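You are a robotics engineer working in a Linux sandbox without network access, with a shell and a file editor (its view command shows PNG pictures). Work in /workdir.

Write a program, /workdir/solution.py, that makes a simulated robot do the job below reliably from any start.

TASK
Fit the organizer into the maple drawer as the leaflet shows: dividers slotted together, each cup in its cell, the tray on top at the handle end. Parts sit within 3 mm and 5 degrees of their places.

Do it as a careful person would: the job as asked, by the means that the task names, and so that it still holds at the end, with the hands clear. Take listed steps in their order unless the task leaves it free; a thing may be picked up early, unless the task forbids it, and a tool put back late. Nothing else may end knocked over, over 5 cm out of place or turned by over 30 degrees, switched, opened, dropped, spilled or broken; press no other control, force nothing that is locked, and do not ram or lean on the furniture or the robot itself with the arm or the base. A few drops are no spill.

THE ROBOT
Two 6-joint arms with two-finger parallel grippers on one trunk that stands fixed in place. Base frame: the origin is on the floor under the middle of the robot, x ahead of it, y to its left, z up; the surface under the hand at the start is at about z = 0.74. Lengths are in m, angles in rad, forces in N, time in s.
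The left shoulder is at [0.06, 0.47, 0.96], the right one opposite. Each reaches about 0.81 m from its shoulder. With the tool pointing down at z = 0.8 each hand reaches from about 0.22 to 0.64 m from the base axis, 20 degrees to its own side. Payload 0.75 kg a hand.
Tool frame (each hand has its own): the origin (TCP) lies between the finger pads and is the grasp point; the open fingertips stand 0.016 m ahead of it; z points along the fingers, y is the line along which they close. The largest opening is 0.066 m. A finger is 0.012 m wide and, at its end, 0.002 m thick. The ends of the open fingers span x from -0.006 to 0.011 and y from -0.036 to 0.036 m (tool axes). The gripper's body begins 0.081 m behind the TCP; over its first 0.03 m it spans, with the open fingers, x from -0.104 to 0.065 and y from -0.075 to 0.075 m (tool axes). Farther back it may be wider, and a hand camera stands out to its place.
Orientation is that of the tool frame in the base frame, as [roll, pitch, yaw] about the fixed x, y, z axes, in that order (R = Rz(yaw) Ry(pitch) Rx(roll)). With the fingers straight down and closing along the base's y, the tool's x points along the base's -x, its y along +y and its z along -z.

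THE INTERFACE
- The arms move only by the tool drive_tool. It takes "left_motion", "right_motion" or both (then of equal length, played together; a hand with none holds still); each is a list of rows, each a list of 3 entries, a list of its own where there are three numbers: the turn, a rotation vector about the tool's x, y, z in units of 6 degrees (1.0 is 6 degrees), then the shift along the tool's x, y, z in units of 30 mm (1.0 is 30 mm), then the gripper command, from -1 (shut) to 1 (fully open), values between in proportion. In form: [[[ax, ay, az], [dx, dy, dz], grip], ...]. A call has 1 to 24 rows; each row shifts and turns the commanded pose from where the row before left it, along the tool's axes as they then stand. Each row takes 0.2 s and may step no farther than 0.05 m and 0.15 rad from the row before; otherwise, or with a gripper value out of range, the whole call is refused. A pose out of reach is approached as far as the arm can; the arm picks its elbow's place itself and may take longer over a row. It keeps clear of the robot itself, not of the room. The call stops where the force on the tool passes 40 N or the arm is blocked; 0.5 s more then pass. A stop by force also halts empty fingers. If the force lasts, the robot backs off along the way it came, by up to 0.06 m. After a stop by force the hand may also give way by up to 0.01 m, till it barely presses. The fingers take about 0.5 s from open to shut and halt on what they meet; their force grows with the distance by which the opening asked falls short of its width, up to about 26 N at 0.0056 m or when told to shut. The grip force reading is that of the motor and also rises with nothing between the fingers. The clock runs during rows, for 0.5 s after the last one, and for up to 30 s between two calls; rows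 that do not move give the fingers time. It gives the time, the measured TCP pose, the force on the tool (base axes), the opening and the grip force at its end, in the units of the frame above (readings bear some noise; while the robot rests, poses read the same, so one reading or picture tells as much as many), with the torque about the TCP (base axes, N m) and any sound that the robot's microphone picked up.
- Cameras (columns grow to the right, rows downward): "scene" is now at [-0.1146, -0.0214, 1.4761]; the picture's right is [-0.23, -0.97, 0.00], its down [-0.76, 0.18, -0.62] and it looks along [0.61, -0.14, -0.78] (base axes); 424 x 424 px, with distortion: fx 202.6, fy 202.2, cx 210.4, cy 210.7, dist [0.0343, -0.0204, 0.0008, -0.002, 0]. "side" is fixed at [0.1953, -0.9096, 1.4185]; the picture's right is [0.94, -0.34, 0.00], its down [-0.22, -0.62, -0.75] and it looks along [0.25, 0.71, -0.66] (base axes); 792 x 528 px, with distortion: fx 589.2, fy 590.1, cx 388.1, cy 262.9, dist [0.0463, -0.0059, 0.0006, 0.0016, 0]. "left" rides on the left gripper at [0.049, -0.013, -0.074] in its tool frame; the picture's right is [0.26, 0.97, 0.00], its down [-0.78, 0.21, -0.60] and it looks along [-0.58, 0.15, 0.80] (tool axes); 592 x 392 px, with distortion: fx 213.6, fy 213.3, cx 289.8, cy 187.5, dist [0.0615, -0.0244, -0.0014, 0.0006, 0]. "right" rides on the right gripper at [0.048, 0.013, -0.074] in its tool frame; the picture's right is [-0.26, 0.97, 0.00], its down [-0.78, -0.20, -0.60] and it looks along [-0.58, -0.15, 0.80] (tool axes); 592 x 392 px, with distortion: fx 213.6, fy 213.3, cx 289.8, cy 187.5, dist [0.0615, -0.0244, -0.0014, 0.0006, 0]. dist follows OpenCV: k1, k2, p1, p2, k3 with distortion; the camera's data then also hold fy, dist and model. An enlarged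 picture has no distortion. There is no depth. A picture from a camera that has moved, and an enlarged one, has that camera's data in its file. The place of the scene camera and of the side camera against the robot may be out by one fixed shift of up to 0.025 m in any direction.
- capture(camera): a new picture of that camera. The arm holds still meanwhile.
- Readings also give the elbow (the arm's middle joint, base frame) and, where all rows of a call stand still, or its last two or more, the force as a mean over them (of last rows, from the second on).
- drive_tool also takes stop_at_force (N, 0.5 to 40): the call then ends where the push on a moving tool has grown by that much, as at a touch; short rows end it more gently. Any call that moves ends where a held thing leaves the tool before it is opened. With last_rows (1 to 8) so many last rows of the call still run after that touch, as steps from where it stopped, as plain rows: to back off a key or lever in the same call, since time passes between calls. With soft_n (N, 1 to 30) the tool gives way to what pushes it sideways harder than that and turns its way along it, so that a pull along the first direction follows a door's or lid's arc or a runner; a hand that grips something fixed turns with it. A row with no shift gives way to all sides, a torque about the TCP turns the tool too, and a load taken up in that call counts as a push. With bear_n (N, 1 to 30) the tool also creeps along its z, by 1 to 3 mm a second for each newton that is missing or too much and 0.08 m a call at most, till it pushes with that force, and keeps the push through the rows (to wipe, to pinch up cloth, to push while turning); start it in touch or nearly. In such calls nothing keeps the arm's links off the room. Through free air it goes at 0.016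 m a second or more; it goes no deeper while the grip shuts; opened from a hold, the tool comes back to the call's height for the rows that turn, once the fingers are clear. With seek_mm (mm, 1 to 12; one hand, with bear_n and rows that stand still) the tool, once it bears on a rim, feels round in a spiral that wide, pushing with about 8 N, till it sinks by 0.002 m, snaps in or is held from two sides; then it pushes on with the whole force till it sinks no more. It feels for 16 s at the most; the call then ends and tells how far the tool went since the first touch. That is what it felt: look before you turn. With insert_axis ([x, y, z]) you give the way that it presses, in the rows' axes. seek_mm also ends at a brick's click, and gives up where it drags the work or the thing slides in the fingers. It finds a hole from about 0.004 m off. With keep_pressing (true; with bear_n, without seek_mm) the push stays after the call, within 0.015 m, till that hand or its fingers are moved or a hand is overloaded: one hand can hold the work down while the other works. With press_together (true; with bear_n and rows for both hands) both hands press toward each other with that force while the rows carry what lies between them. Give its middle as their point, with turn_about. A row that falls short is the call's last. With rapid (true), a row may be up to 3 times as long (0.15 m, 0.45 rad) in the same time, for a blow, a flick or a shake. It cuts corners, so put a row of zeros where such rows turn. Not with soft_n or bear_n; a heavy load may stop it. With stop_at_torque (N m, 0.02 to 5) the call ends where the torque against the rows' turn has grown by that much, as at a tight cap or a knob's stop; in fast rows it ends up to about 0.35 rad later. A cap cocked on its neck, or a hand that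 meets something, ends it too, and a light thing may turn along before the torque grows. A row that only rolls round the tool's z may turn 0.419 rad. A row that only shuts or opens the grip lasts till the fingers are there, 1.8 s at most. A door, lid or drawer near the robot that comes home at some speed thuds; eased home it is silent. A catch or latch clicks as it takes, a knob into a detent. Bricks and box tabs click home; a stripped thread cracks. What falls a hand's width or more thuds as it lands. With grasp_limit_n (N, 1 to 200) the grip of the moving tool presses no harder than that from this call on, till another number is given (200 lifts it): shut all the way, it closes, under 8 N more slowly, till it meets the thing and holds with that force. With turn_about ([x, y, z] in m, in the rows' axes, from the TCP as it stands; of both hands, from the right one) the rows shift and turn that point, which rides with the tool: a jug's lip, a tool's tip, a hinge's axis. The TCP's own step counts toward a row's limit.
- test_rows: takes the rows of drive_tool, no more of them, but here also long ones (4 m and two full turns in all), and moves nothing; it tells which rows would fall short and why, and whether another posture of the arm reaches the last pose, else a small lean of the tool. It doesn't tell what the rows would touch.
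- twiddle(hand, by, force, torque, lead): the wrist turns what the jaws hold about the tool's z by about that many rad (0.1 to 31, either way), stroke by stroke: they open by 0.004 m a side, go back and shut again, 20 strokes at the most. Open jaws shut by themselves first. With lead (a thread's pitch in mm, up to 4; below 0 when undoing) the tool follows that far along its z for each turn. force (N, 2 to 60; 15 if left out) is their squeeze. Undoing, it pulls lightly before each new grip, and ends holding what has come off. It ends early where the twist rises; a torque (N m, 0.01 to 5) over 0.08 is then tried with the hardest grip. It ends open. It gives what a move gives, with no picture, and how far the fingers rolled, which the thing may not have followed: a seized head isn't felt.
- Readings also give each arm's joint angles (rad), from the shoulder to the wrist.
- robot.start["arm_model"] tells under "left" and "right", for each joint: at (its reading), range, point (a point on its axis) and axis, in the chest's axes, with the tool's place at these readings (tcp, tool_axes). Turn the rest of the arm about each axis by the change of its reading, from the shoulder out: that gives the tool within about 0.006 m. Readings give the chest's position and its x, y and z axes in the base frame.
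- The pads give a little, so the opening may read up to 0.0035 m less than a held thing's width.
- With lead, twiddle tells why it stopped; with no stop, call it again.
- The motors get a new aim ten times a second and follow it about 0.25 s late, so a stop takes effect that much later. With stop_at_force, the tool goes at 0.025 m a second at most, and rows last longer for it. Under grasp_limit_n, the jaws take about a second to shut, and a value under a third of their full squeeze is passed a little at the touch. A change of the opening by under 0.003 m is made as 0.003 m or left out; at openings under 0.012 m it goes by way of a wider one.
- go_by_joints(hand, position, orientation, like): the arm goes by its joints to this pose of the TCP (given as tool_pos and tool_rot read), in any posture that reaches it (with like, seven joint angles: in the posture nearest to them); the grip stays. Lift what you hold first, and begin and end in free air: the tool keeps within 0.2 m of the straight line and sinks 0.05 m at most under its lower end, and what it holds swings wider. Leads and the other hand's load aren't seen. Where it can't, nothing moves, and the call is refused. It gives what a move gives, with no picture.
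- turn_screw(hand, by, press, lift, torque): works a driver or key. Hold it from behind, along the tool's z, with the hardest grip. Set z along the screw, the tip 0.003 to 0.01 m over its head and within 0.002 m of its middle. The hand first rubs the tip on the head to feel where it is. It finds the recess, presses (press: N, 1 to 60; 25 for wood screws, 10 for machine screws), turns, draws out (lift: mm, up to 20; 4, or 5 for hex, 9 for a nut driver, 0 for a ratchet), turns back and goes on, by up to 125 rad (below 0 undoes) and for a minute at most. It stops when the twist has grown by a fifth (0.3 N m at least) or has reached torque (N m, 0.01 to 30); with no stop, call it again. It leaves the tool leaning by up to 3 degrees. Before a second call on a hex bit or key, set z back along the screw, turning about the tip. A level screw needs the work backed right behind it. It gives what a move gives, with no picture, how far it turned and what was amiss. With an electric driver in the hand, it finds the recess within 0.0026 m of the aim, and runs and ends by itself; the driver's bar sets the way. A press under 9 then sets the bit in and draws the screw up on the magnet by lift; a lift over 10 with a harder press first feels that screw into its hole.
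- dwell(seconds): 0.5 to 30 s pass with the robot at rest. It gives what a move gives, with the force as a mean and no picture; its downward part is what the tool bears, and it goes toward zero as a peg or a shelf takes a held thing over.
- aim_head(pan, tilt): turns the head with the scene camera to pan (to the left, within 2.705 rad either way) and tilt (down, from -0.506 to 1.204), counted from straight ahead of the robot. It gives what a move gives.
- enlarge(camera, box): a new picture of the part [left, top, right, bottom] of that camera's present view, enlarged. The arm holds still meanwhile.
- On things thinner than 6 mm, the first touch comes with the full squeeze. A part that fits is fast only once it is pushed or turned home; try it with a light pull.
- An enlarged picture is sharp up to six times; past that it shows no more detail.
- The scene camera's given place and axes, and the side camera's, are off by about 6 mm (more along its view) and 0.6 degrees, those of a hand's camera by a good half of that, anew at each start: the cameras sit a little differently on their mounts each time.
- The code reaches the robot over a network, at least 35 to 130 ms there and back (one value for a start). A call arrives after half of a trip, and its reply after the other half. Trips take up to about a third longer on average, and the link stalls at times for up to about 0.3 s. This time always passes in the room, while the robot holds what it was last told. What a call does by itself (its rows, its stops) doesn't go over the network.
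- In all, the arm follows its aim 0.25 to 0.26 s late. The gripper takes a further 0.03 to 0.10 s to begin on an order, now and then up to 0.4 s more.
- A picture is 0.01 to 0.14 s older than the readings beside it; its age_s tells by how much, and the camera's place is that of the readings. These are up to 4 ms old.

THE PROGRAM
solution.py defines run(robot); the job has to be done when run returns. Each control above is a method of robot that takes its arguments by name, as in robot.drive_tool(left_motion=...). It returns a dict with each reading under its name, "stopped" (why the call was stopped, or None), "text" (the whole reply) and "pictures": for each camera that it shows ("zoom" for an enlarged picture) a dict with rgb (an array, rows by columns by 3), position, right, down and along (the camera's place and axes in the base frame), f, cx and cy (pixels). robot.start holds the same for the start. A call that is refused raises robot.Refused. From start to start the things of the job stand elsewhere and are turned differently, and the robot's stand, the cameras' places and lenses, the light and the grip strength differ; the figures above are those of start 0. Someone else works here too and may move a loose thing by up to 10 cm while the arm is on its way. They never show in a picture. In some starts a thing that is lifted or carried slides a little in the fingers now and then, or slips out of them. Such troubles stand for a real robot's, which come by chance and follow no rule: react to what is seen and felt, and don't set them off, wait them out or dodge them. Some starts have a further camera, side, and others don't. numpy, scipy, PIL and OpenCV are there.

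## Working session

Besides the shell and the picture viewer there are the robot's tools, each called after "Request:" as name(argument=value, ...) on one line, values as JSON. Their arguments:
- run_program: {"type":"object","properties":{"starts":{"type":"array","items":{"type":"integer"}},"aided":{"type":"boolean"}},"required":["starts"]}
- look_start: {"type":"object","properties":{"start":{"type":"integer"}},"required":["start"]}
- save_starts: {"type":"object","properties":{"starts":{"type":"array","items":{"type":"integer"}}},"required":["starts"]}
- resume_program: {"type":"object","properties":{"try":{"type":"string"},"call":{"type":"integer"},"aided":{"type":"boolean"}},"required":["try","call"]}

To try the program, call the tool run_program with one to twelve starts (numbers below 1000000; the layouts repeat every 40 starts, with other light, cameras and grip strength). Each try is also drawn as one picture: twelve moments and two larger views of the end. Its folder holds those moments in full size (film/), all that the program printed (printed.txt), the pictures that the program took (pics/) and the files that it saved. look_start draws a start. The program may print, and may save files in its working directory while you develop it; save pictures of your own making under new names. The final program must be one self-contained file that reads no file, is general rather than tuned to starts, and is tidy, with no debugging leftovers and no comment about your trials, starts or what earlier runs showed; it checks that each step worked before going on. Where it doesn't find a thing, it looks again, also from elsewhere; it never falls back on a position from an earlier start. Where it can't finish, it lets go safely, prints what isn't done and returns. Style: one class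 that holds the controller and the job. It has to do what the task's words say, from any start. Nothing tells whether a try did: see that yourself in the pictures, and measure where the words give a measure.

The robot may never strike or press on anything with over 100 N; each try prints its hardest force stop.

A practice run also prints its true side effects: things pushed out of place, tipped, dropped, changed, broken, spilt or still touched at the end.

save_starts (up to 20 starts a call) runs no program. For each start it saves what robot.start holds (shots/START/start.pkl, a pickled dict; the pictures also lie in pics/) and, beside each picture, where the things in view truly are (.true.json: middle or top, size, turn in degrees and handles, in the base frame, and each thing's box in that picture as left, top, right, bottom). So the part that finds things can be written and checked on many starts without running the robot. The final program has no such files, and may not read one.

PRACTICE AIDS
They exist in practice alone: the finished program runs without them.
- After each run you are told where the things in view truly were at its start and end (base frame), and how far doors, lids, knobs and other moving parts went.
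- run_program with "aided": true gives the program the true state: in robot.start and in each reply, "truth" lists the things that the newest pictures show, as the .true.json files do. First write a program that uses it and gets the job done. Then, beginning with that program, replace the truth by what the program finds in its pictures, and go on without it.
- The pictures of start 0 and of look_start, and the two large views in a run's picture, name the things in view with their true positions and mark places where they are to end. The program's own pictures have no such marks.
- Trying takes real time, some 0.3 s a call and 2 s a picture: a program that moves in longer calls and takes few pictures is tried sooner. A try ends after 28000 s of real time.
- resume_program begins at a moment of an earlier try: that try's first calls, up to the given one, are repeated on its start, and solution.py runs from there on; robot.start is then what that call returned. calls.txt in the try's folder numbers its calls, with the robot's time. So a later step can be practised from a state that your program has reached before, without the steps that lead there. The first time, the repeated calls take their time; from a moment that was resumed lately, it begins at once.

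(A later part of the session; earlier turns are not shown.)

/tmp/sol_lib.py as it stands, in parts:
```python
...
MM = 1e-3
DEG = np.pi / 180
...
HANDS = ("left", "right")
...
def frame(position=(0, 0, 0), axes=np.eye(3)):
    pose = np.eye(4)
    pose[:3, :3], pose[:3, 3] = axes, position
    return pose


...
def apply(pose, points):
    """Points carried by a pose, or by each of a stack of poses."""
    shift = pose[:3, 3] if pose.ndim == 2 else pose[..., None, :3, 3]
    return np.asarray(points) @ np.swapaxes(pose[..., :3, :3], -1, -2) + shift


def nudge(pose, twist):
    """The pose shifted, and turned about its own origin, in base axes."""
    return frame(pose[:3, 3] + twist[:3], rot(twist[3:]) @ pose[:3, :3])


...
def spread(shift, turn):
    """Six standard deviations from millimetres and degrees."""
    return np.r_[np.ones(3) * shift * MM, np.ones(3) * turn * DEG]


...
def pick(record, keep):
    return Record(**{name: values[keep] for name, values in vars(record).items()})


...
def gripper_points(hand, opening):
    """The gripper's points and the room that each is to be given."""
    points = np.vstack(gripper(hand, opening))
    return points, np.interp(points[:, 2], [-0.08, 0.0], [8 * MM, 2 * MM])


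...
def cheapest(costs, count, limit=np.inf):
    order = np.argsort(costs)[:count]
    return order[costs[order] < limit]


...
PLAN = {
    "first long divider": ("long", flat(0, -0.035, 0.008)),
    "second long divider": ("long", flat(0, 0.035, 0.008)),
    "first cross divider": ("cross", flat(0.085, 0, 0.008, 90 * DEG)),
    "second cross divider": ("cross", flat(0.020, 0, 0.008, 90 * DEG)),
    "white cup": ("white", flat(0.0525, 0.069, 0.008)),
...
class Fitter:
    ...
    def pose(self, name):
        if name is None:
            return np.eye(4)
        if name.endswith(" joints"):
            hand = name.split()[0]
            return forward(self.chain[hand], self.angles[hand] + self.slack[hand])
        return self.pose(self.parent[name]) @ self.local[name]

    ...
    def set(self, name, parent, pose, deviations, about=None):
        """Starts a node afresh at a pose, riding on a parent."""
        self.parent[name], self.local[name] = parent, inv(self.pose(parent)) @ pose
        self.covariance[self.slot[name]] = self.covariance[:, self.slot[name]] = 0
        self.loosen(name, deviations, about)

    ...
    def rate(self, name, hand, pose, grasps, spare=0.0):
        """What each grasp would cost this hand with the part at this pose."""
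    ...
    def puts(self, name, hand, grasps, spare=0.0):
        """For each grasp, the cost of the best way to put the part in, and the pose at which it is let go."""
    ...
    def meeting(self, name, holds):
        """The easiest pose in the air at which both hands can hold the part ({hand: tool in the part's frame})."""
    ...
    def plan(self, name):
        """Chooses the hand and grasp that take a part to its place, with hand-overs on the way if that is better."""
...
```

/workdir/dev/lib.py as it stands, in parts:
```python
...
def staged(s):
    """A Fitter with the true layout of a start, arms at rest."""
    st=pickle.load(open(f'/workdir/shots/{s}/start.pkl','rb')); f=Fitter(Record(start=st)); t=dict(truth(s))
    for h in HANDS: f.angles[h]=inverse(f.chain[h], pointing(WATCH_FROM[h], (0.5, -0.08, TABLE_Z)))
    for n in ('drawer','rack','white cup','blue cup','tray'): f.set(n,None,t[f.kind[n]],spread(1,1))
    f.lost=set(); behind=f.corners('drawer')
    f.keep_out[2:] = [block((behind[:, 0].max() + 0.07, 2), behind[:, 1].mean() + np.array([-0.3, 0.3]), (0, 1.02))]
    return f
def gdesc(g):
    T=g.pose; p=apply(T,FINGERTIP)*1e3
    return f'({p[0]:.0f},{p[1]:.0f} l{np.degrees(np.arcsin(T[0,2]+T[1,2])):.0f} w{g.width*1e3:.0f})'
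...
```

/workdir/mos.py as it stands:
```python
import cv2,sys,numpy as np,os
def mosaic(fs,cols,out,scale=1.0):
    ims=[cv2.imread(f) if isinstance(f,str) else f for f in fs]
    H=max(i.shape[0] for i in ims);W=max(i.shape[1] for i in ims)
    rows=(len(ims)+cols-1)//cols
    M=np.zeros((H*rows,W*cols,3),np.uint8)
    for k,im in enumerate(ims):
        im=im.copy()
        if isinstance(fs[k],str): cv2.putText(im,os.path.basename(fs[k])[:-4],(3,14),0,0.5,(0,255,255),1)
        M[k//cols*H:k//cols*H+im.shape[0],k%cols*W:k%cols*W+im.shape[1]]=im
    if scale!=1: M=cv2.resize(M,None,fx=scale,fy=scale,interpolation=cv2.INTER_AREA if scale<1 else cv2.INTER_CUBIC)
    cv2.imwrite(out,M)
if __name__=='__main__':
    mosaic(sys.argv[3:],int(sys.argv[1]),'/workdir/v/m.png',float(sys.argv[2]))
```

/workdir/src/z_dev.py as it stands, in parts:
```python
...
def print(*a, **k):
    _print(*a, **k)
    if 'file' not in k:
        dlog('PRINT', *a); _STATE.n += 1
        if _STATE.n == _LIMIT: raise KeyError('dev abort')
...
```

```bash
cd /workdir/dev; cat > t36.py <<'E'
from lib import *
for s in map(int,sys.argv[1:]):
  f=staged(s); T=f.pose('drawer')
  for dx,yaw in ((0,0),(33,0),(33,-10),(33,10)):
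    f=staged(s)
    f.set('drawer',None,nudge(T,np.r_[-dx*MM,0,0,0,0,yaw*DEG]),spread(1,1)); out=[]
    for name in PLAN:
        g=f.grasps[f.kind[name]]
        out.append('/'.join(f'{f.puts(name,hand,g)[0].min():.1f}' for hand in HANDS))
        f.set(name,'drawer',f.pose('drawer')@PLAN[name][1],spread(1,1))
    print(s,T[:2,3],dx,yaw,*out,flush=True)
E
(python t36.py 33 38 7 5 > /tmp/a.txt & python t36.py 15 14 18 36 > /tmp/b.txt; wait); cat /tmp/a.txt /tmp/b.txt
```

```text
33 [ 0.581 -0.088] 0 0 17.4/0.8 inf/inf inf/0.3 inf/0.6 inf/3.6 inf/1.2 inf/1.6
33 [ 0.581 -0.088] 33 0 4.9/0.2 inf/3.3 inf/0.1 inf/0.3 inf/3.0 inf/1.0 3.0/1.3
33 [ 0.581 -0.088] 33 -10 11.8/0.2 inf/1.2 inf/0.0 inf/0.3 inf/2.7 inf/1.0 2.0/1.7
33 [ 0.581 -0.088] 33 10 4.4/0.4 11.9/inf inf/0.1 inf/0.3 inf/3.4 inf/1.0 4.6/1.0
38 [ 0.583 -0.076] 0 0 inf/0.6 inf/5.2 inf/0.2 inf/0.8 inf/3.6 inf/1.3 2.2/3.0
38 [ 0.583 -0.076] 33 0 11.8/0.2 inf/1.3 inf/0.1 inf/0.4 inf/2.9 inf/1.0 1.8/2.2
38 [ 0.583 -0.076] 33 -10 inf/0.2 inf/0.8 inf/0.0 inf/0.6 inf/2.6 inf/1.0 1.6/inf
38 [ 0.583 -0.076] 33 10 4.7/0.3 inf/5.4 inf/0.1 inf/0.3 inf/3.1 inf/1.0 2.3/1.5
7 [ 0.517 -0.039] 0 0 1.3/inf 0.7/0.4 0.8/1.1 inf/0.6 2.3/1.7 9.3/10.0 inf/0.4
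7 [ 0.517 -0.039] 33 0 0.9/1.9 0.5/0.1 0.3/0.8 inf/0.3 1.6/1.4 3.0/4.0 inf/0.1
7 [ 0.517 -0.039] 33 -10 1.3/0.9 0.5/0.1 0.3/1.4 1.8/0.4 1.5/1.7 3.7/9.9 inf/0.1
7 [ 0.517 -0.039] 33 10 0.7/inf 0.5/0.1 0.4/0.6 inf/0.3 2.1/1.2 2.7/3.6 inf/0.3
5 [0.475 0.006] 0 0 0.9/1.0 0.2/0.2 0.0/inf 0.4/1.3 1.0/2.8 2.5/inf 2.7/0.1
5 [0.475 0.006] 33 0 0.4/0.6 0.1/0.1 0.0/17.7 0.1/0.8 1.0/2.3 2.0/10.1 2.2/0.1
5 [0.475 0.006] 33 -10 0.8/0.4 0.1/0.1 0.0/inf 0.1/1.5 1.0/3.1 2.3/9.7 1.4/0.1
5 [0.475 0.006] 33 10 0.3/0.9 0.1/0.1 0.0/2.0 0.2/0.6 1.0/1.8 1.8/10.2 inf/0.1
15 [ 0.538 -0.091] 0 0 inf/0.8 3.4/0.1 1.8/9.3 inf/0.7 3.2/1.8 inf/10.3 inf/0.1
15 [ 0.538 -0.091] 33 0 21.3/0.3 1.7/0.0 1.1/1.3 12.5/0.3 2.5/1.5 inf/3.7 inf/0.1
15 [ 0.538 -0.091] 33 -10 inf/0.2 3.5/0.0 1.0/10.1 9.5/0.4 2.3/1.8 inf/4.2 inf/0.1
15 [ 0.538 -0.091] 33 10 10.8/0.6 1.4/0.0 1.6/0.8 inf/0.2 3.2/1.2 inf/3.5 inf/0.1
14 [0.521 0.039] 0 0 1.1/1.2 0.2/inf 17.6/inf 1.0/10.7 2.5/inf inf/10.1 0.1/1.1
14 [0.521 0.039] 33 0 0.7/0.8 0.1/17.6 9.4/inf 0.7/2.1 1.8/inf 10.2/3.3 0.1/0.6
14 [0.521 0.039] 33 -10 0.5/1.2 0.1/inf inf/10.0 0.9/1.3 2.4/inf 9.9/2.6 0.1/0.8
14 [0.521 0.039] 33 10 1.3/0.7 0.1/1.7 1.1/inf 0.4/10.9 1.6/inf 9.7/9.9 0.1/0.5
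18 [ 0.458 -0.045] 0 0 1.6/0.2 0.4/0.0 0.2/9.6 0.8/0.4 1.3/1.6 3.5/4.0 inf/0.1
18 [ 0.458 -0.045] 33 0 1.0/0.1 0.2/0.0 0.0/1.5 0.6/0.1 1.0/1.4 2.8/3.0 3.3/0.1
18 [ 0.458 -0.045] 33 -10 1.7/0.1 0.3/0.0 0.1/inf 0.4/0.2 1.0/1.6 3.0/2.7 1.9/0.1
18 [ 0.458 -0.045] 33 10 0.7/0.1 0.2/0.0 0.0/0.8 0.8/0.1 1.1/1.1 2.5/3.0 inf/0.1
36 [ 0.522 -0.027] 0 0 0.8/0.4 4.5/5.2 inf/0.1 inf/0.6 inf/3.3 10.5/1.1 0.8/1.9
36 [ 0.522 -0.027] 33 0 0.5/0.2 1.2/1.2 inf/0.0 18.2/0.3 inf/2.6 9.7/1.0 0.3/1.6
36 [ 0.522 -0.027] 33 -10 0.6/0.1 4.5/0.7 inf/0.0 9.3/0.3 inf/2.4 3.6/1.0 0.4/2.5
36 [ 0.522 -0.027] 33 10 0.5/0.2 0.8/5.5 inf/0.1 inf/0.3 inf/3.0 9.7/1.0 0.2/1.2
```

```bash
cd /workdir/dev; cat > t37.py <<'E'
from lib import *
f=staged(14); f.set('drawer',None,frame((-.033,0,0))@f.pose('drawer'),spread(1,1)); name='white cup'; g=f.grasps['white']
for n in list(PLAN)[:4]: f.set(n,'drawer',f.pose('drawer')@PLAN[n][1],spread(1,1))
pk=f.rate(name,'right',f.pose(name),g)+g.cost; pu=f.puts(name,'left',g)[0]
a=cheapest(pk,999); b=cheapest(pu,999)
clouds = np.array([apply(g.pose[j], gripper_points('right', g.opening[j])[0][::3]) for j in a])
gaps=np.array([cKDTree(apply(g.pose[k], gripper_points('left', g.opening[k])[0])).query(clouds, distance_upper_bound=0.05)[0].min(1) for k in b])
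for i in np.argsort(-gaps.ravel())[:12]:
    k,j=np.unravel_index(i,gaps.shape); print(round(gaps[k,j]*1e3,1),gdesc(pick(g,a[j])),round(pk[a[j]],1),gdesc(pick(g,b[k])),round(pu[b[k]],1),k,f.meeting(name,{'right':g.pose[a[j]],'left':g.pose[b[k]]})[0])
try: p=f.plan(name); print(p.cost)
except RuntimeError as e: print(e)
E
python t37.py
```

```text
24.2 (8,0 l-50 w54) 4.2 (-26,-8 l20 w3) 3.4 163 0.6238980673331046
23.9 (8,0 l-50 w54) 4.2 (-26,0 l25 w3) 3.4 156 0.5865988997957274
23.6 (8,0 l-60 w54) 3.8 (-26,0 l-30 w3) 3.4 149 0.6739522080419157
23.6 (8,0 l-60 w54) 3.8 (-26,0 l30 w3) 3.4 164 0.6387781805886039
23.4 (8,0 l-50 w54) 4.2 (-26,0 l20 w3) 3.3 132 0.5411253785485706
21.3 (8,0 l-60 w54) 3.8 (-26,-8 l-30 w3) 3.4 155 0.6725836492102136
21.3 (8,0 l-60 w54) 3.8 (-26,8 l30 w3) 3.5 170 0.6381551445716617
20.9 (8,0 l-50 w54) 4.2 (-26,8 l30 w3) 3.6 179 0.5938425041558638
20.6 (8,0 l-50 w54) 4.2 (-26,8 l25 w3) 3.4 143 0.6461213742682513
20.4 (8,0 l-45 w54) 4.4 (-26,-8 l20 w3) 3.4 163 0.581133626328181
19.9 (8,0 l-50 w54) 4.2 (-26,0 l25 w3) 3.2 131 0.6479742392850472
19.2 (8,0 l-50 w54) 4.2 (-26,0 l30 w3) 3.5 174 0.5818066190534182
no way to carry it
```

```bash
cd /workdir && ls && wc -l src/* && cat build.sh && cat src/a_geom.py
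```

```text
__pycache__
base.py
build.sh
dev
e1.py
e2.py
e3.py
e4.py
e5.py
mk.sh
mos.py
pics
reach.py
rect.py
runs
shots
solution.py
src
src_old3
src_old4
src_old5
start0
summ.py
v
  185 src/a_geom.py
  217 src/b_vision.py
   60 src/b_wsearch.py
  221 src/c_arm.py
  398 src/d_robot.py
  445 src/e_job.py
  112 src/z_dev.py
 1638 total
#!/bin/bash
# build.sh [final]
cd /workdir
if [ "$1" = final ]; then cat src/[a-y]_*.py > solution.py; else cat src/[a-z]_*.py > solution.py; fi
python -m py_compile solution.py && wc -l solution.py
"""Fit the organizer into the maple drawer: dividers, cups, then the tray.

The parts are known by their drawings. Their edges are matched in the pictures,
and one Kalman filter keeps their poses together with the errors of the cameras
and of the arms' joints. Every step is planned on that estimate and then checked.
"""
from collections import Counter
from contextlib import suppress
from copy import deepcopy
from functools import cache, partial
from itertools import product
from types import SimpleNamespace as Record

import cv2
import numpy as np
from scipy.spatial import cKDTree
from scipy.spatial.transform import Rotation

MM = 1e-3
DEG = np.pi / 180
UP = np.array([0.0, 0.0, 1.0])
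HANDS = ("left", "right")
PARTNER = dict(zip(HANDS, HANDS[::-1]))
TABLE_Z = 0.74
WORK_AREA = np.array([(0.22, 0.82), (-0.76, 0.58)])


# ---------------------------------------------------------------- rigid motions

def rot(vector):
    return Rotation.from_rotvec(vector).as_matrix()


def rotvec(matrix):
    return Rotation.from_matrix(matrix).as_rotvec()


def frame(position=(0, 0, 0), axes=np.eye(3)):
    pose = np.eye(4)
    pose[:3, :3], pose[:3, 3] = axes, position
    return pose


def flat(x, y, z, yaw=0.0):
    return frame((x, y, z), rot(UP * yaw))


def inv(pose):
    return frame(-pose[:3, :3].T @ pose[:3, 3], pose[:3, :3].T)


def apply(pose, points):
    """Points carried by a pose, or by each of a stack of poses."""
    shift = pose[:3, 3] if pose.ndim == 2 else pose[..., None, :3, 3]
    return np.asarray(points) @ np.swapaxes(pose[..., :3, :3], -1, -2) + shift


def nudge(pose, twist):
    """The pose shifted, and turned about its own origin, in base axes."""
    return frame(pose[:3, 3] + twist[:3], rot(twist[3:]) @ pose[:3, :3])


def offset(start, end):
    """The twist that nudges one pose onto another."""
    return np.r_[end[:3, 3] - start[:3, 3], rotvec(end[:3, :3] @ start[:3, :3].T)]


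def lifted(pose, height):
    return frame(UP * height) @ pose


def adjoint(pose):
    """Carries a twist from the pose's own frame to the base frame."""
    axes = pose[:3, :3]
    return np.block([[axes, np.cross(pose[:3, 3], axes.T).T], [np.zeros((3, 3)), axes]])


def spread(shift, turn):
    """Six standard deviations from millimetres and degrees."""
    return np.r_[np.ones(3) * shift * MM, np.ones(3) * turn * DEG]


def eased(count):
    """Shares of a way, one for each of so many rows, with a soft start and end."""
    share = np.arange(1, count + 1) / count
    return share - 0.7 * np.sin(2 * np.pi * share) / (2 * np.pi)


def curve(start, middle, end, shares):
    """Points on the parabola through three points."""
    shares = shares[:, None]
    return start + shares * (end - start) + 4 * shares * (1 - shares) * (middle - (start + end) / 2)


# ---------------------------------------------------------------- the parts' drawings (mm)

TABLE, MAPLE, WALNUT, WHITE, BLUE = range(5)
# Brightness, yellowness and blueness of each material's side and top, against the table's.
LOOKS = np.array([
    [[0.0, 0.0, 0.0], [0.0, 0.0, 0.0]],
    [[-0.15, 0.09, -0.19], [0.45, 0.08, 0.0]],
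    [[-1.0, -0.02, 0.05], [-0.2, -0.04, 0.09]],
    [[0.15, 0.02, 0.33], [0.7, 0.03, 0.23]],
    [[-0.6, 0.0, 1.37], [-0.05, 0.01, 1.02]]])
LOOK_SPREAD = np.array([0.45, 0.07, 0.3])
# The bounds within which a material's look lies.
TINTS = {
    MAPLE: ([-0.8, 0.04, -0.5], [1.5, 0.25, 0.15]),
    WALNUT: ([-2.5, -0.2, -0.3], [-0.15, -0.02, 0.35]),
    WHITE: ([-0.35, -0.04, 0.12], [1.5, 0.08, 0.6]),
    BLUE: ([-2.0, -0.08, 0.55], [0.6, 0.09, 3.0])}


def solid(boxes, filleted=False):
    """A shape made of boxes (x, y and z spans, material, radii of the x, y and z edges). Filleted hollows show no edge."""
    spans = np.array([box[:3] for box in boxes], float) * MM
    low, high = spans.min(2), spans.max(2)
    edges = []
    for lo, hi, box in zip(low, high, boxes):
        for a, one, two in product(range(3), (-1, 1), (-1, 1)):
            along, b, c = np.roll(np.eye(3), -a, 0)
            b, c = b * one, c * two
            corner = np.where(b + c > 0, hi, lo) * (1 - along)
            points = corner + np.arange(lo[a] + 1.5 * MM, hi[a] - 1.4 * MM, MM)[:, None] * along
            probes = points[:, None, None] + 0.2 * MM * np.array([b + c, b - c, c - b, -b - c])[:, None]
            filled = ((probes > low) & (probes < high)).all(3).any(2).sum(1)
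            trim = max(box[4][:a] + box[4][a + 1:]) * MM
            keep = np.isin(filled, 1 if filleted else (1, 3)) & (points[:, a] > low[:, a].min() + trim) & (points[:, a] < high[:, a].max() - trim)
            rest = np.tile(np.r_[along, b, c, len(edges)], (len(points), 1))
            edges.append(np.c_[points, rest, (filled == 1) * box[4][a] * MM][keep])
    edges = np.vstack(edges)
    return Record(low=low, high=high, material=np.array([box[3] for box in boxes]), boxes=boxes,
                  points=edges[:, :3], along=edges[:, 3:6], faces=edges[:, 6:12].reshape(-1, 2, 3),
                  edge=edges[:, 12].astype(int), taper=np.zeros((len(edges), 3)), radius=edges[:, 13],
                  corners=np.array(list(product(*zip(low.min(0), high.max(0))))))


def slotted(half, slots):
    """The spans that slots of 7 mm leave of a length."""
    ends = [-half] + [slot + side for slot in slots for side in (-3.5, 3.5)] + [half]
    return list(zip(ends[::2], ends[1::2]))


def tub(a, b, height, wall, floor, draft, material, radii):
    """An open box whose sides stand in by `draft` at the foot."""
    boxes = [((wall - a, a - wall), (wall - b, b - wall), (0, floor))]
    for s in (-1, 1):
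        boxes += [((-a, a), (s * b, s * (b - wall)), (0, height)),
                  ((s * a, s * (a - wall)), (wall - b, b - wall), (0, height))]
    shape = solid([(*box, material, radii) for box in boxes], filleted=draft > 0)
    shape.taper = draft * (1 - shape.points[:, 2:] / (height * MM)) / [a, b, np.inf]
    return shape


def drawer_shape():
    boxes = [((-154, 154), (-104, 104), (0, 8))]
    for s in (-1, 1):
        boxes += [((-162, 162), (104 * s, 112 * s), (0, 70)), ((154 * s, 162 * s), (-104, 104), (0, 70))]
        boxes += [(x, (100 * s, 104 * s), (8, 48)) for x in slotted(154, CROSS_SLOTS)]
        boxes += [((150 * s, 154 * s), y, (8, 48)) for y in slotted(100, LONG_SLOTS)]
    front = [((-180, -162), (-125, 125), (0, 100), WHITE, (3, 3, 3)), ((-217, -205), (-60, 60), (44, 56), WHITE, (6, 6, 6))]
    return solid([(*box, MAPLE, EASED) for box in boxes] + front)


def divider_shape(half, slots, whole, notched):
    boxes = [((-half, half), (-3, 3), whole)] + [(x, (-3, 3), notched) for x in slotted(half, slots)]
    return solid([(*box, WALNUT, EASED) for box in boxes])


def rack_shape():
    boxes = [((-150, 150), (-85, 85), (0, 6))]
    boxes += [((64 * s, 76 * s), y, (6, 20)) for s in (-1, 1) for y in slotted(85, RACK_SLOTS)]
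    return solid([(*box, MAPLE, EASED) for box in boxes])


EASED = (0.6, 0.6, 0.6)
LONG_SLOTS, CROSS_SLOTS, RACK_SLOTS = (-35, 35), (20, 85), (-63, -21, 21, 63)
SHAPES = {
    "drawer": drawer_shape(),
    "rack": rack_shape(),
    "long": divider_shape(153.5, CROSS_SLOTS, (0, 20), (20, 40)),
    "cross": divider_shape(103.5, LONG_SLOTS, (20, 40), (0, 20)),
    "white": tub(28, 28, 60, 3, 2.5, 2, WHITE, (1, 1, 6)),
    "blue": tub(28, 28, 60, 3, 2.5, 2, BLUE, (1, 1, 6)),
    "tray": tub(28, 103, 22, 4, 4.5, 0, WALNUT, (1.3, 1.3, 2))}
```

```bash
cd /workdir && cat src/b_vision.py
```

```text
# ---------------------------------------------------------------- pictures

# The shares of its edges that pictures must show: to keep a thing that is hard to see, to measure it,
# to take it as found, and to search no further.
FAINT, CONFIRMED, FOUND, SURE = 0.3, 0.45, 0.62, 0.75


def camera_pose(picture):
    return frame(picture["position"], rot(rotvec(np.array([picture["right"], picture["down"], picture["along"]], float).T)))


def make_view(picture):
    """A picture without distortion, with its gradients and its colours in log terms."""
    rgb, f = np.ascontiguousarray(picture["rgb"]), picture["f"]
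    free = np.ones(rgb.shape[:2], np.uint8)
    if "dist" in picture:
        lens, ideal = (np.array([[f, 0, picture["cx"]], [0, fy, picture["cy"]], [0, 0, 1]]) for fy in (picture["fy"], f))
        maps = cv2.initUndistortRectifyMap(lens, np.array(picture["dist"], float), None, ideal, rgb.shape[1::-1], cv2.CV_32FC1)
        rgb = cv2.remap(rgb, *maps, cv2.INTER_CUBIC, borderMode=cv2.BORDER_REPLICATE)
        free = cv2.erode(cv2.remap(free, *maps, cv2.INTER_NEAREST), np.ones((3, 3)))
    smooth = cv2.GaussianBlur(rgb.astype(np.float32), (0, 0), 0.8)
    red, green, blue = np.log(smooth + 8).transpose(2, 0, 1)
    bright = (red + green + blue) / 3
    # Shade warms every colour; the terms in `bright` take that out.
    look = np.dstack([bright, green - (red + blue) / 2 + 0.06 * bright, blue - red - 0.45 * bright])
    return Record(rgb=rgb, f=f, centre=np.array([picture["cx"], picture["cy"]]), free=free, pose=camera_pose(picture),
                  gx=cv2.Sobel(smooth, -1, 1, 0) / 8, gy=cv2.Sobel(smooth, -1, 0, 1) / 8, look=look)


def stitch(tiles):
    """Enlarged pictures of one camera, joined into one."""
    f = np.mean([tile["f"] for tile in tiles])
    centres = np.array([[tile["cx"], tile["cy"]] for tile in tiles])
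    centre = centres.max(0)
    size = (centre - centres.min(0) + tiles[0]["rgb"].shape[1::-1]).astype(int)
    rgb = np.zeros((size[1], size[0], 3), np.uint8)
    for tile, own in zip(tiles, centres):
        scale = f / tile["f"]
        cv2.warpAffine(np.ascontiguousarray(tile["rgb"]), np.c_[np.eye(2) * scale, centre - scale * own],
                       tuple(size.tolist()), rgb, cv2.INTER_LINEAR, cv2.BORDER_TRANSPARENT)
    return dict(tiles[0], rgb=rgb, f=f, cx=centre[0], cy=centre[1])


def project(view, points):
    """The pixels and depths of points."""
    local = apply(inv(view.pose), points)
    return view.centre + view.f * local[..., :2] / np.maximum(local[..., 2:], MM), local[..., 2]


def sample(image, pixels):
    return cv2.remap(image, pixels.astype(np.float32), None, cv2.INTER_LINEAR)


def cast(view, pixels, bodies, shrink=0.0):
    """What the pixels would show: depth, material, face and whether that face looks up."""
    rays = np.c_[(pixels - view.centre) / view.f, np.ones(len(pixels))] @ view.pose[:3, :3].T
    every = np.arange(len(rays))
    depth, material = np.full(len(rays), 9.0), np.full(len(rays), TABLE)
    face, top = np.full(len(rays), -1), np.ones(len(rays), int)
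    for k, (shape, pose) in enumerate(bodies):
        eye, way = apply(inv(pose), view.pose[:3, 3]), (rays @ pose[:3, :3])[:, None] + 1e-12
        ends = (shape.low + shrink - eye) / way, (shape.high - shrink - eye) / way
        entry = np.minimum(*ends)
        reach = entry.max(2)
        reach[(reach > np.maximum(*ends).min(2)) | (reach < 0)] = np.inf
        box = reach.argmin(1)
        hit = reach[every, box] < depth
        axis = entry[every, box].argmax(1)[hit]
        depth[hit], material[hit] = reach[every, box][hit], shape.material[box[hit]]
        face[hit], top[hit] = 3 * k + axis, np.abs(pose[2, axis]) > 0.7
    return depth, material, face, top


def pick(record, keep):
    return Record(**{name: values[keep] for name, values in vars(record).items()})


def spaced(view, points, along, gap):
    """Those points of straight edges that lie in the free part of a view, some pixels apart."""
    pixel, depth = project(view, points)
    tangent = project(view, points + along * MM)[0] - pixel
    step = np.linalg.norm(tangent, axis=1) + 1e-9
    keep = (depth > 0.03) & (pixel > 4).all(1) & (pixel < np.array(view.free.shape[::-1]) - 5).all(1)
    keep[keep] = view.free[pixel[keep, 1].astype(int), pixel[keep, 0].astype(int)]
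    keep &= np.diff(np.cumsum(step * keep) // gap, prepend=-1) > 0
    return pick(Record(index=np.arange(len(points)), point=points, pixel=pixel, depth=depth,
                       normal=tangent[:, ::-1] * [-1, 1] / step[:, None]), keep)


def outline(view, targets, others, gap=8, clean=True):
    """The visible edges of the targets, each with the change of colour expected across it."""
    bodies, parts = targets + others, []
    for k, (shape, pose) in enumerate(targets):
        e = spaced(view, apply(pose, shape.points), shape.along @ pose[:3, :3].T, gap)
        e = pick(e, cast(view, e.pixel, bodies, 0.05 * MM)[0] > e.depth - 0.1 * MM)
        across = np.vstack([e.pixel + side * e.normal for side in (-2, -0.3, 0.3, 2)])
        depth, material, face, top = (values.reshape(4, -1) for values in cast(view, across, bodies))
        jumps = np.diff(depth, axis=0)
        jump = np.sign(jumps[1]) * (np.abs(jumps[1]) > np.abs(jumps[::2]).max(0) + 2 * MM)
        e.sides = material[[0, 3]].T
        e.change = LOOKS[material[3], top[3]] - LOOKS[material[0], top[0]]
        e.change[:, 0] -= 0.4 * jump * ~e.change.any(1)
        keep = e.change.any(1)
        if clean:
            keep &= (face[0] == face[1]) & (face[2] == face[3]) & (material[0] == material[1]) & (material[2] == material[3])
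        # A rounded edge shows where the line of sight grazes it, or else at its middle.
        faces, radius = shape.faces[e.index] @ pose[:3, :3].T, shape.radius[e.index]
        facing = np.einsum("nfi,ni->nf", faces, view.pose[:3, 3] - e.point)
        grazed = facing.prod(1) < 0
        share = np.where(grazed[:, None], np.abs(facing[:, ::-1]), 1.0)
        share /= np.linalg.norm(share, axis=1, keepdims=True)
        e.point = apply(pose, (shape.points * (1 - shape.taper))[e.index]) + np.einsum("n,nf,nfi->ni", radius, share - 1, faces)
        e.pixel = project(view, e.point)[0]
        e.body, e.edge = np.full(len(keep), k), shape.edge[e.index] + 1000 * k
        parts.append(pick(e, keep & (grazed | (radius < 2.5 * MM))))
    return Record(**{name: np.concatenate([vars(part)[name] for part in parts]) for name in vars(parts[0])})


def agreement(seen, expected):
    """How well a change of colour agrees with the expected one, from -1 to 1."""
    seen, expected = seen / LOOK_SPREAD, expected / LOOK_SPREAD
    return (seen * expected).sum(-1) / np.sqrt(((seen ** 2).sum(-1) + 0.01) * ((expected ** 2).sum(-1) + 0.25))


def edges_near(view, e, reach, keep):
    """For each edge point, the likeliest edges across it in the picture: distances and weights."""
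    steps = np.arange(-reach - 3, reach + 4)
    normal, tangent = e.normal[:, None], e.normal[:, None, ::-1] * [1, -1]
    line = e.pixel[:, None] + steps[:, None] * normal
    gx, gy, look, free = (np.mean([sample(image, line + side * tangent) for side in (-3, -1, 1, 3)], 0)
                          for image in (view.gx, view.gy, view.look, view.free.astype(np.float32)))
    across, along = (np.linalg.norm(gx * way[..., :1] + gy * way[..., 1:], axis=2) for way in (normal, tangent))
    before, here, after = across[:, 2:-4], across[:, 3:-3], across[:, 4:-2]
    peak = (here > before) & (here >= after) & (free[:, 1:-5] > 0.99) & (free[:, 5:-1] > 0.99)
    distance = steps[3:-3] + peak * 0.5 * (before - after) / np.minimum(before - 2 * here + after, -1e-6)
    colour = agreement(look[:, 5:-1] - look[:, 1:-5], e.change[:, None])
    weight = (peak * here ** 2 / (here ** 2 + 12) * np.exp(-0.5 * (along[:, 3:-3] / (0.25 * here + 0.7)) ** 2)
              / (1 + np.exp(0.6 - 6 * colour)))
    best = np.argsort(-weight, 1)[:, :keep]
    return np.take_along_axis(distance, best, 1), np.take_along_axis(weight, best, 1)


def slots_shown(view, divider, others):
    """How well a picture bears out a divider's slots: above zero for, below zero against."""
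    shape, e = divider[0], outline(view, [divider], others, 5)
    e = pick(e, (shape.along[e.index, 0] == 0) & (np.abs(shape.points[e.index, 0]) < shape.high.max() - 5 * MM))
    if not len(e.index):
        return 0.0
    weight = edges_near(view, e, int(np.clip(3 * MM * view.f / e.depth.mean(), 2, 20)), 1)[1][:, 0]
    _, edge, size = np.unique(e.edge, return_inverse=True, return_counts=True)
    return (weight - 0.25) @ size[edge] ** -0.5


def match(view, e, poses, root, state, limit, starts):
    """Slides edge points onto the picture's edges, from several starts, within `limit` pixels.

    The twists of the poses are root @ state, and the state is a priori a unit normal."""
    count = len(e.point)
    pull = np.c_[e.normal * view.f, -(e.normal * (e.pixel - view.centre)).sum(1)] / e.depth[:, None] @ view.pose[:3, :3].T
    slope = np.zeros((count, len(poses), 6))
    slope[np.arange(count), e.body] = np.c_[pull, np.cross(e.point - np.array(poses)[e.body, :3, 3], pull)]
    slope = slope.reshape(count, -1)
    gain, unit = slope @ root, np.eye(len(state))
    spread = np.percentile(np.linalg.norm(gain, axis=1), 80)
    wide = min(spread, limit)
    distance, weight = edges_near(view, e, int(np.clip(3 * wide + 3, 5, 70)), 6 if wide > 6 else 3)
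    _, edge, size = np.unique(e.edge, return_inverse=True, return_counts=True)
    share = size[edge] ** -0.5
    moves = np.random.default_rng(0).normal(size=(starts if wide > 1.2 else 1, len(state))) * wide / spread
    moves[0] = 0
    for blur in np.maximum(max(0.35 * wide, 1.0) * 0.75 ** np.arange(13), 0.9):
        miss = distance - (moves @ gain.T)[..., None]
        odds = weight * np.exp(-0.5 * (miss / blur) ** 2)
        trust = share / (odds.sum(2) + 0.1) / blur ** 2
        curve = (gain.T * (odds.sum(2) * trust)[:, None]) @ gain + unit
        push = ((odds * miss).sum(2) * trust) @ gain - state - moves
        moves = moves + 1.3 * np.linalg.solve(curve, push[..., None])[..., 0]
    merit = np.log1p(odds.max(2) / 0.1) * share
    score = merit.sum(1) - 0.5 * ((state + moves) ** 2).sum(1)
    results = []
    for k in np.argsort(-score):
        if all(np.abs(gain @ (state + moves[k] - other.state)).mean() > 1.5 for other in results):
            chosen = np.arange(count), odds[k].argmax(1)
            good = odds[k][chosen] / (odds[k][chosen] + 0.1)
            # The points of one edge share their errors, so each edge counts as two readings.
            trust = good / (0.16 + np.bincount(edge, good)[edge] / 2 * (0.06 + (0.2 * MM * view.f / e.depth) ** 2))
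            found = state + np.linalg.solve(gain.T * trust @ gain + unit, gain.T * trust @ distance[chosen] - state)
            results.append(Record(state=found, score=score[k], information=slope.T * trust @ slope,
                                  edges=e, good=good > 0.6, merit=merit[k]))
        if len(results) == 3:
            break
    return results


def fit(view, targets, others, covariance, reach=40):
    """The twists that best lay the targets' edges on the picture's, given their prior covariance."""
    values, vectors = np.linalg.eigh(covariance)
    root = vectors * np.sqrt(np.maximum(values, 1e-14))
    beam = [Record(state=np.zeros(len(root)))]
    for limit, starts, keep in ((reach, 64, 3), (min(reach, 5), 16, 2), (1.5, 1, 1), (1.0, 1, 1)):
        results = []
        for guess in beam:
            moved = [(shape, nudge(pose, twist)) for (shape, pose), twist in zip(targets, (root @ guess.state).reshape(-1, 6))]
            e = outline(view, moved, others)
            if len(e.point) >= 8:
                results += match(view, e, [pose for _, pose in moved], root, guess.state, limit, starts)
        if not results:
            return None
        results.sort(key=lambda result: -result.score)
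        beam = [result for result in results[:keep] if result.score > 0.7 * results[0].score] or results[:1]
    best = beam[0]
    best.twist = root @ best.state
    best.count, good, best.merit = (np.bincount(best.edges.body, values, len(targets)) for values in (None, best.good, best.merit))
    best.share = good / np.maximum(best.count, 1)
    return best
```

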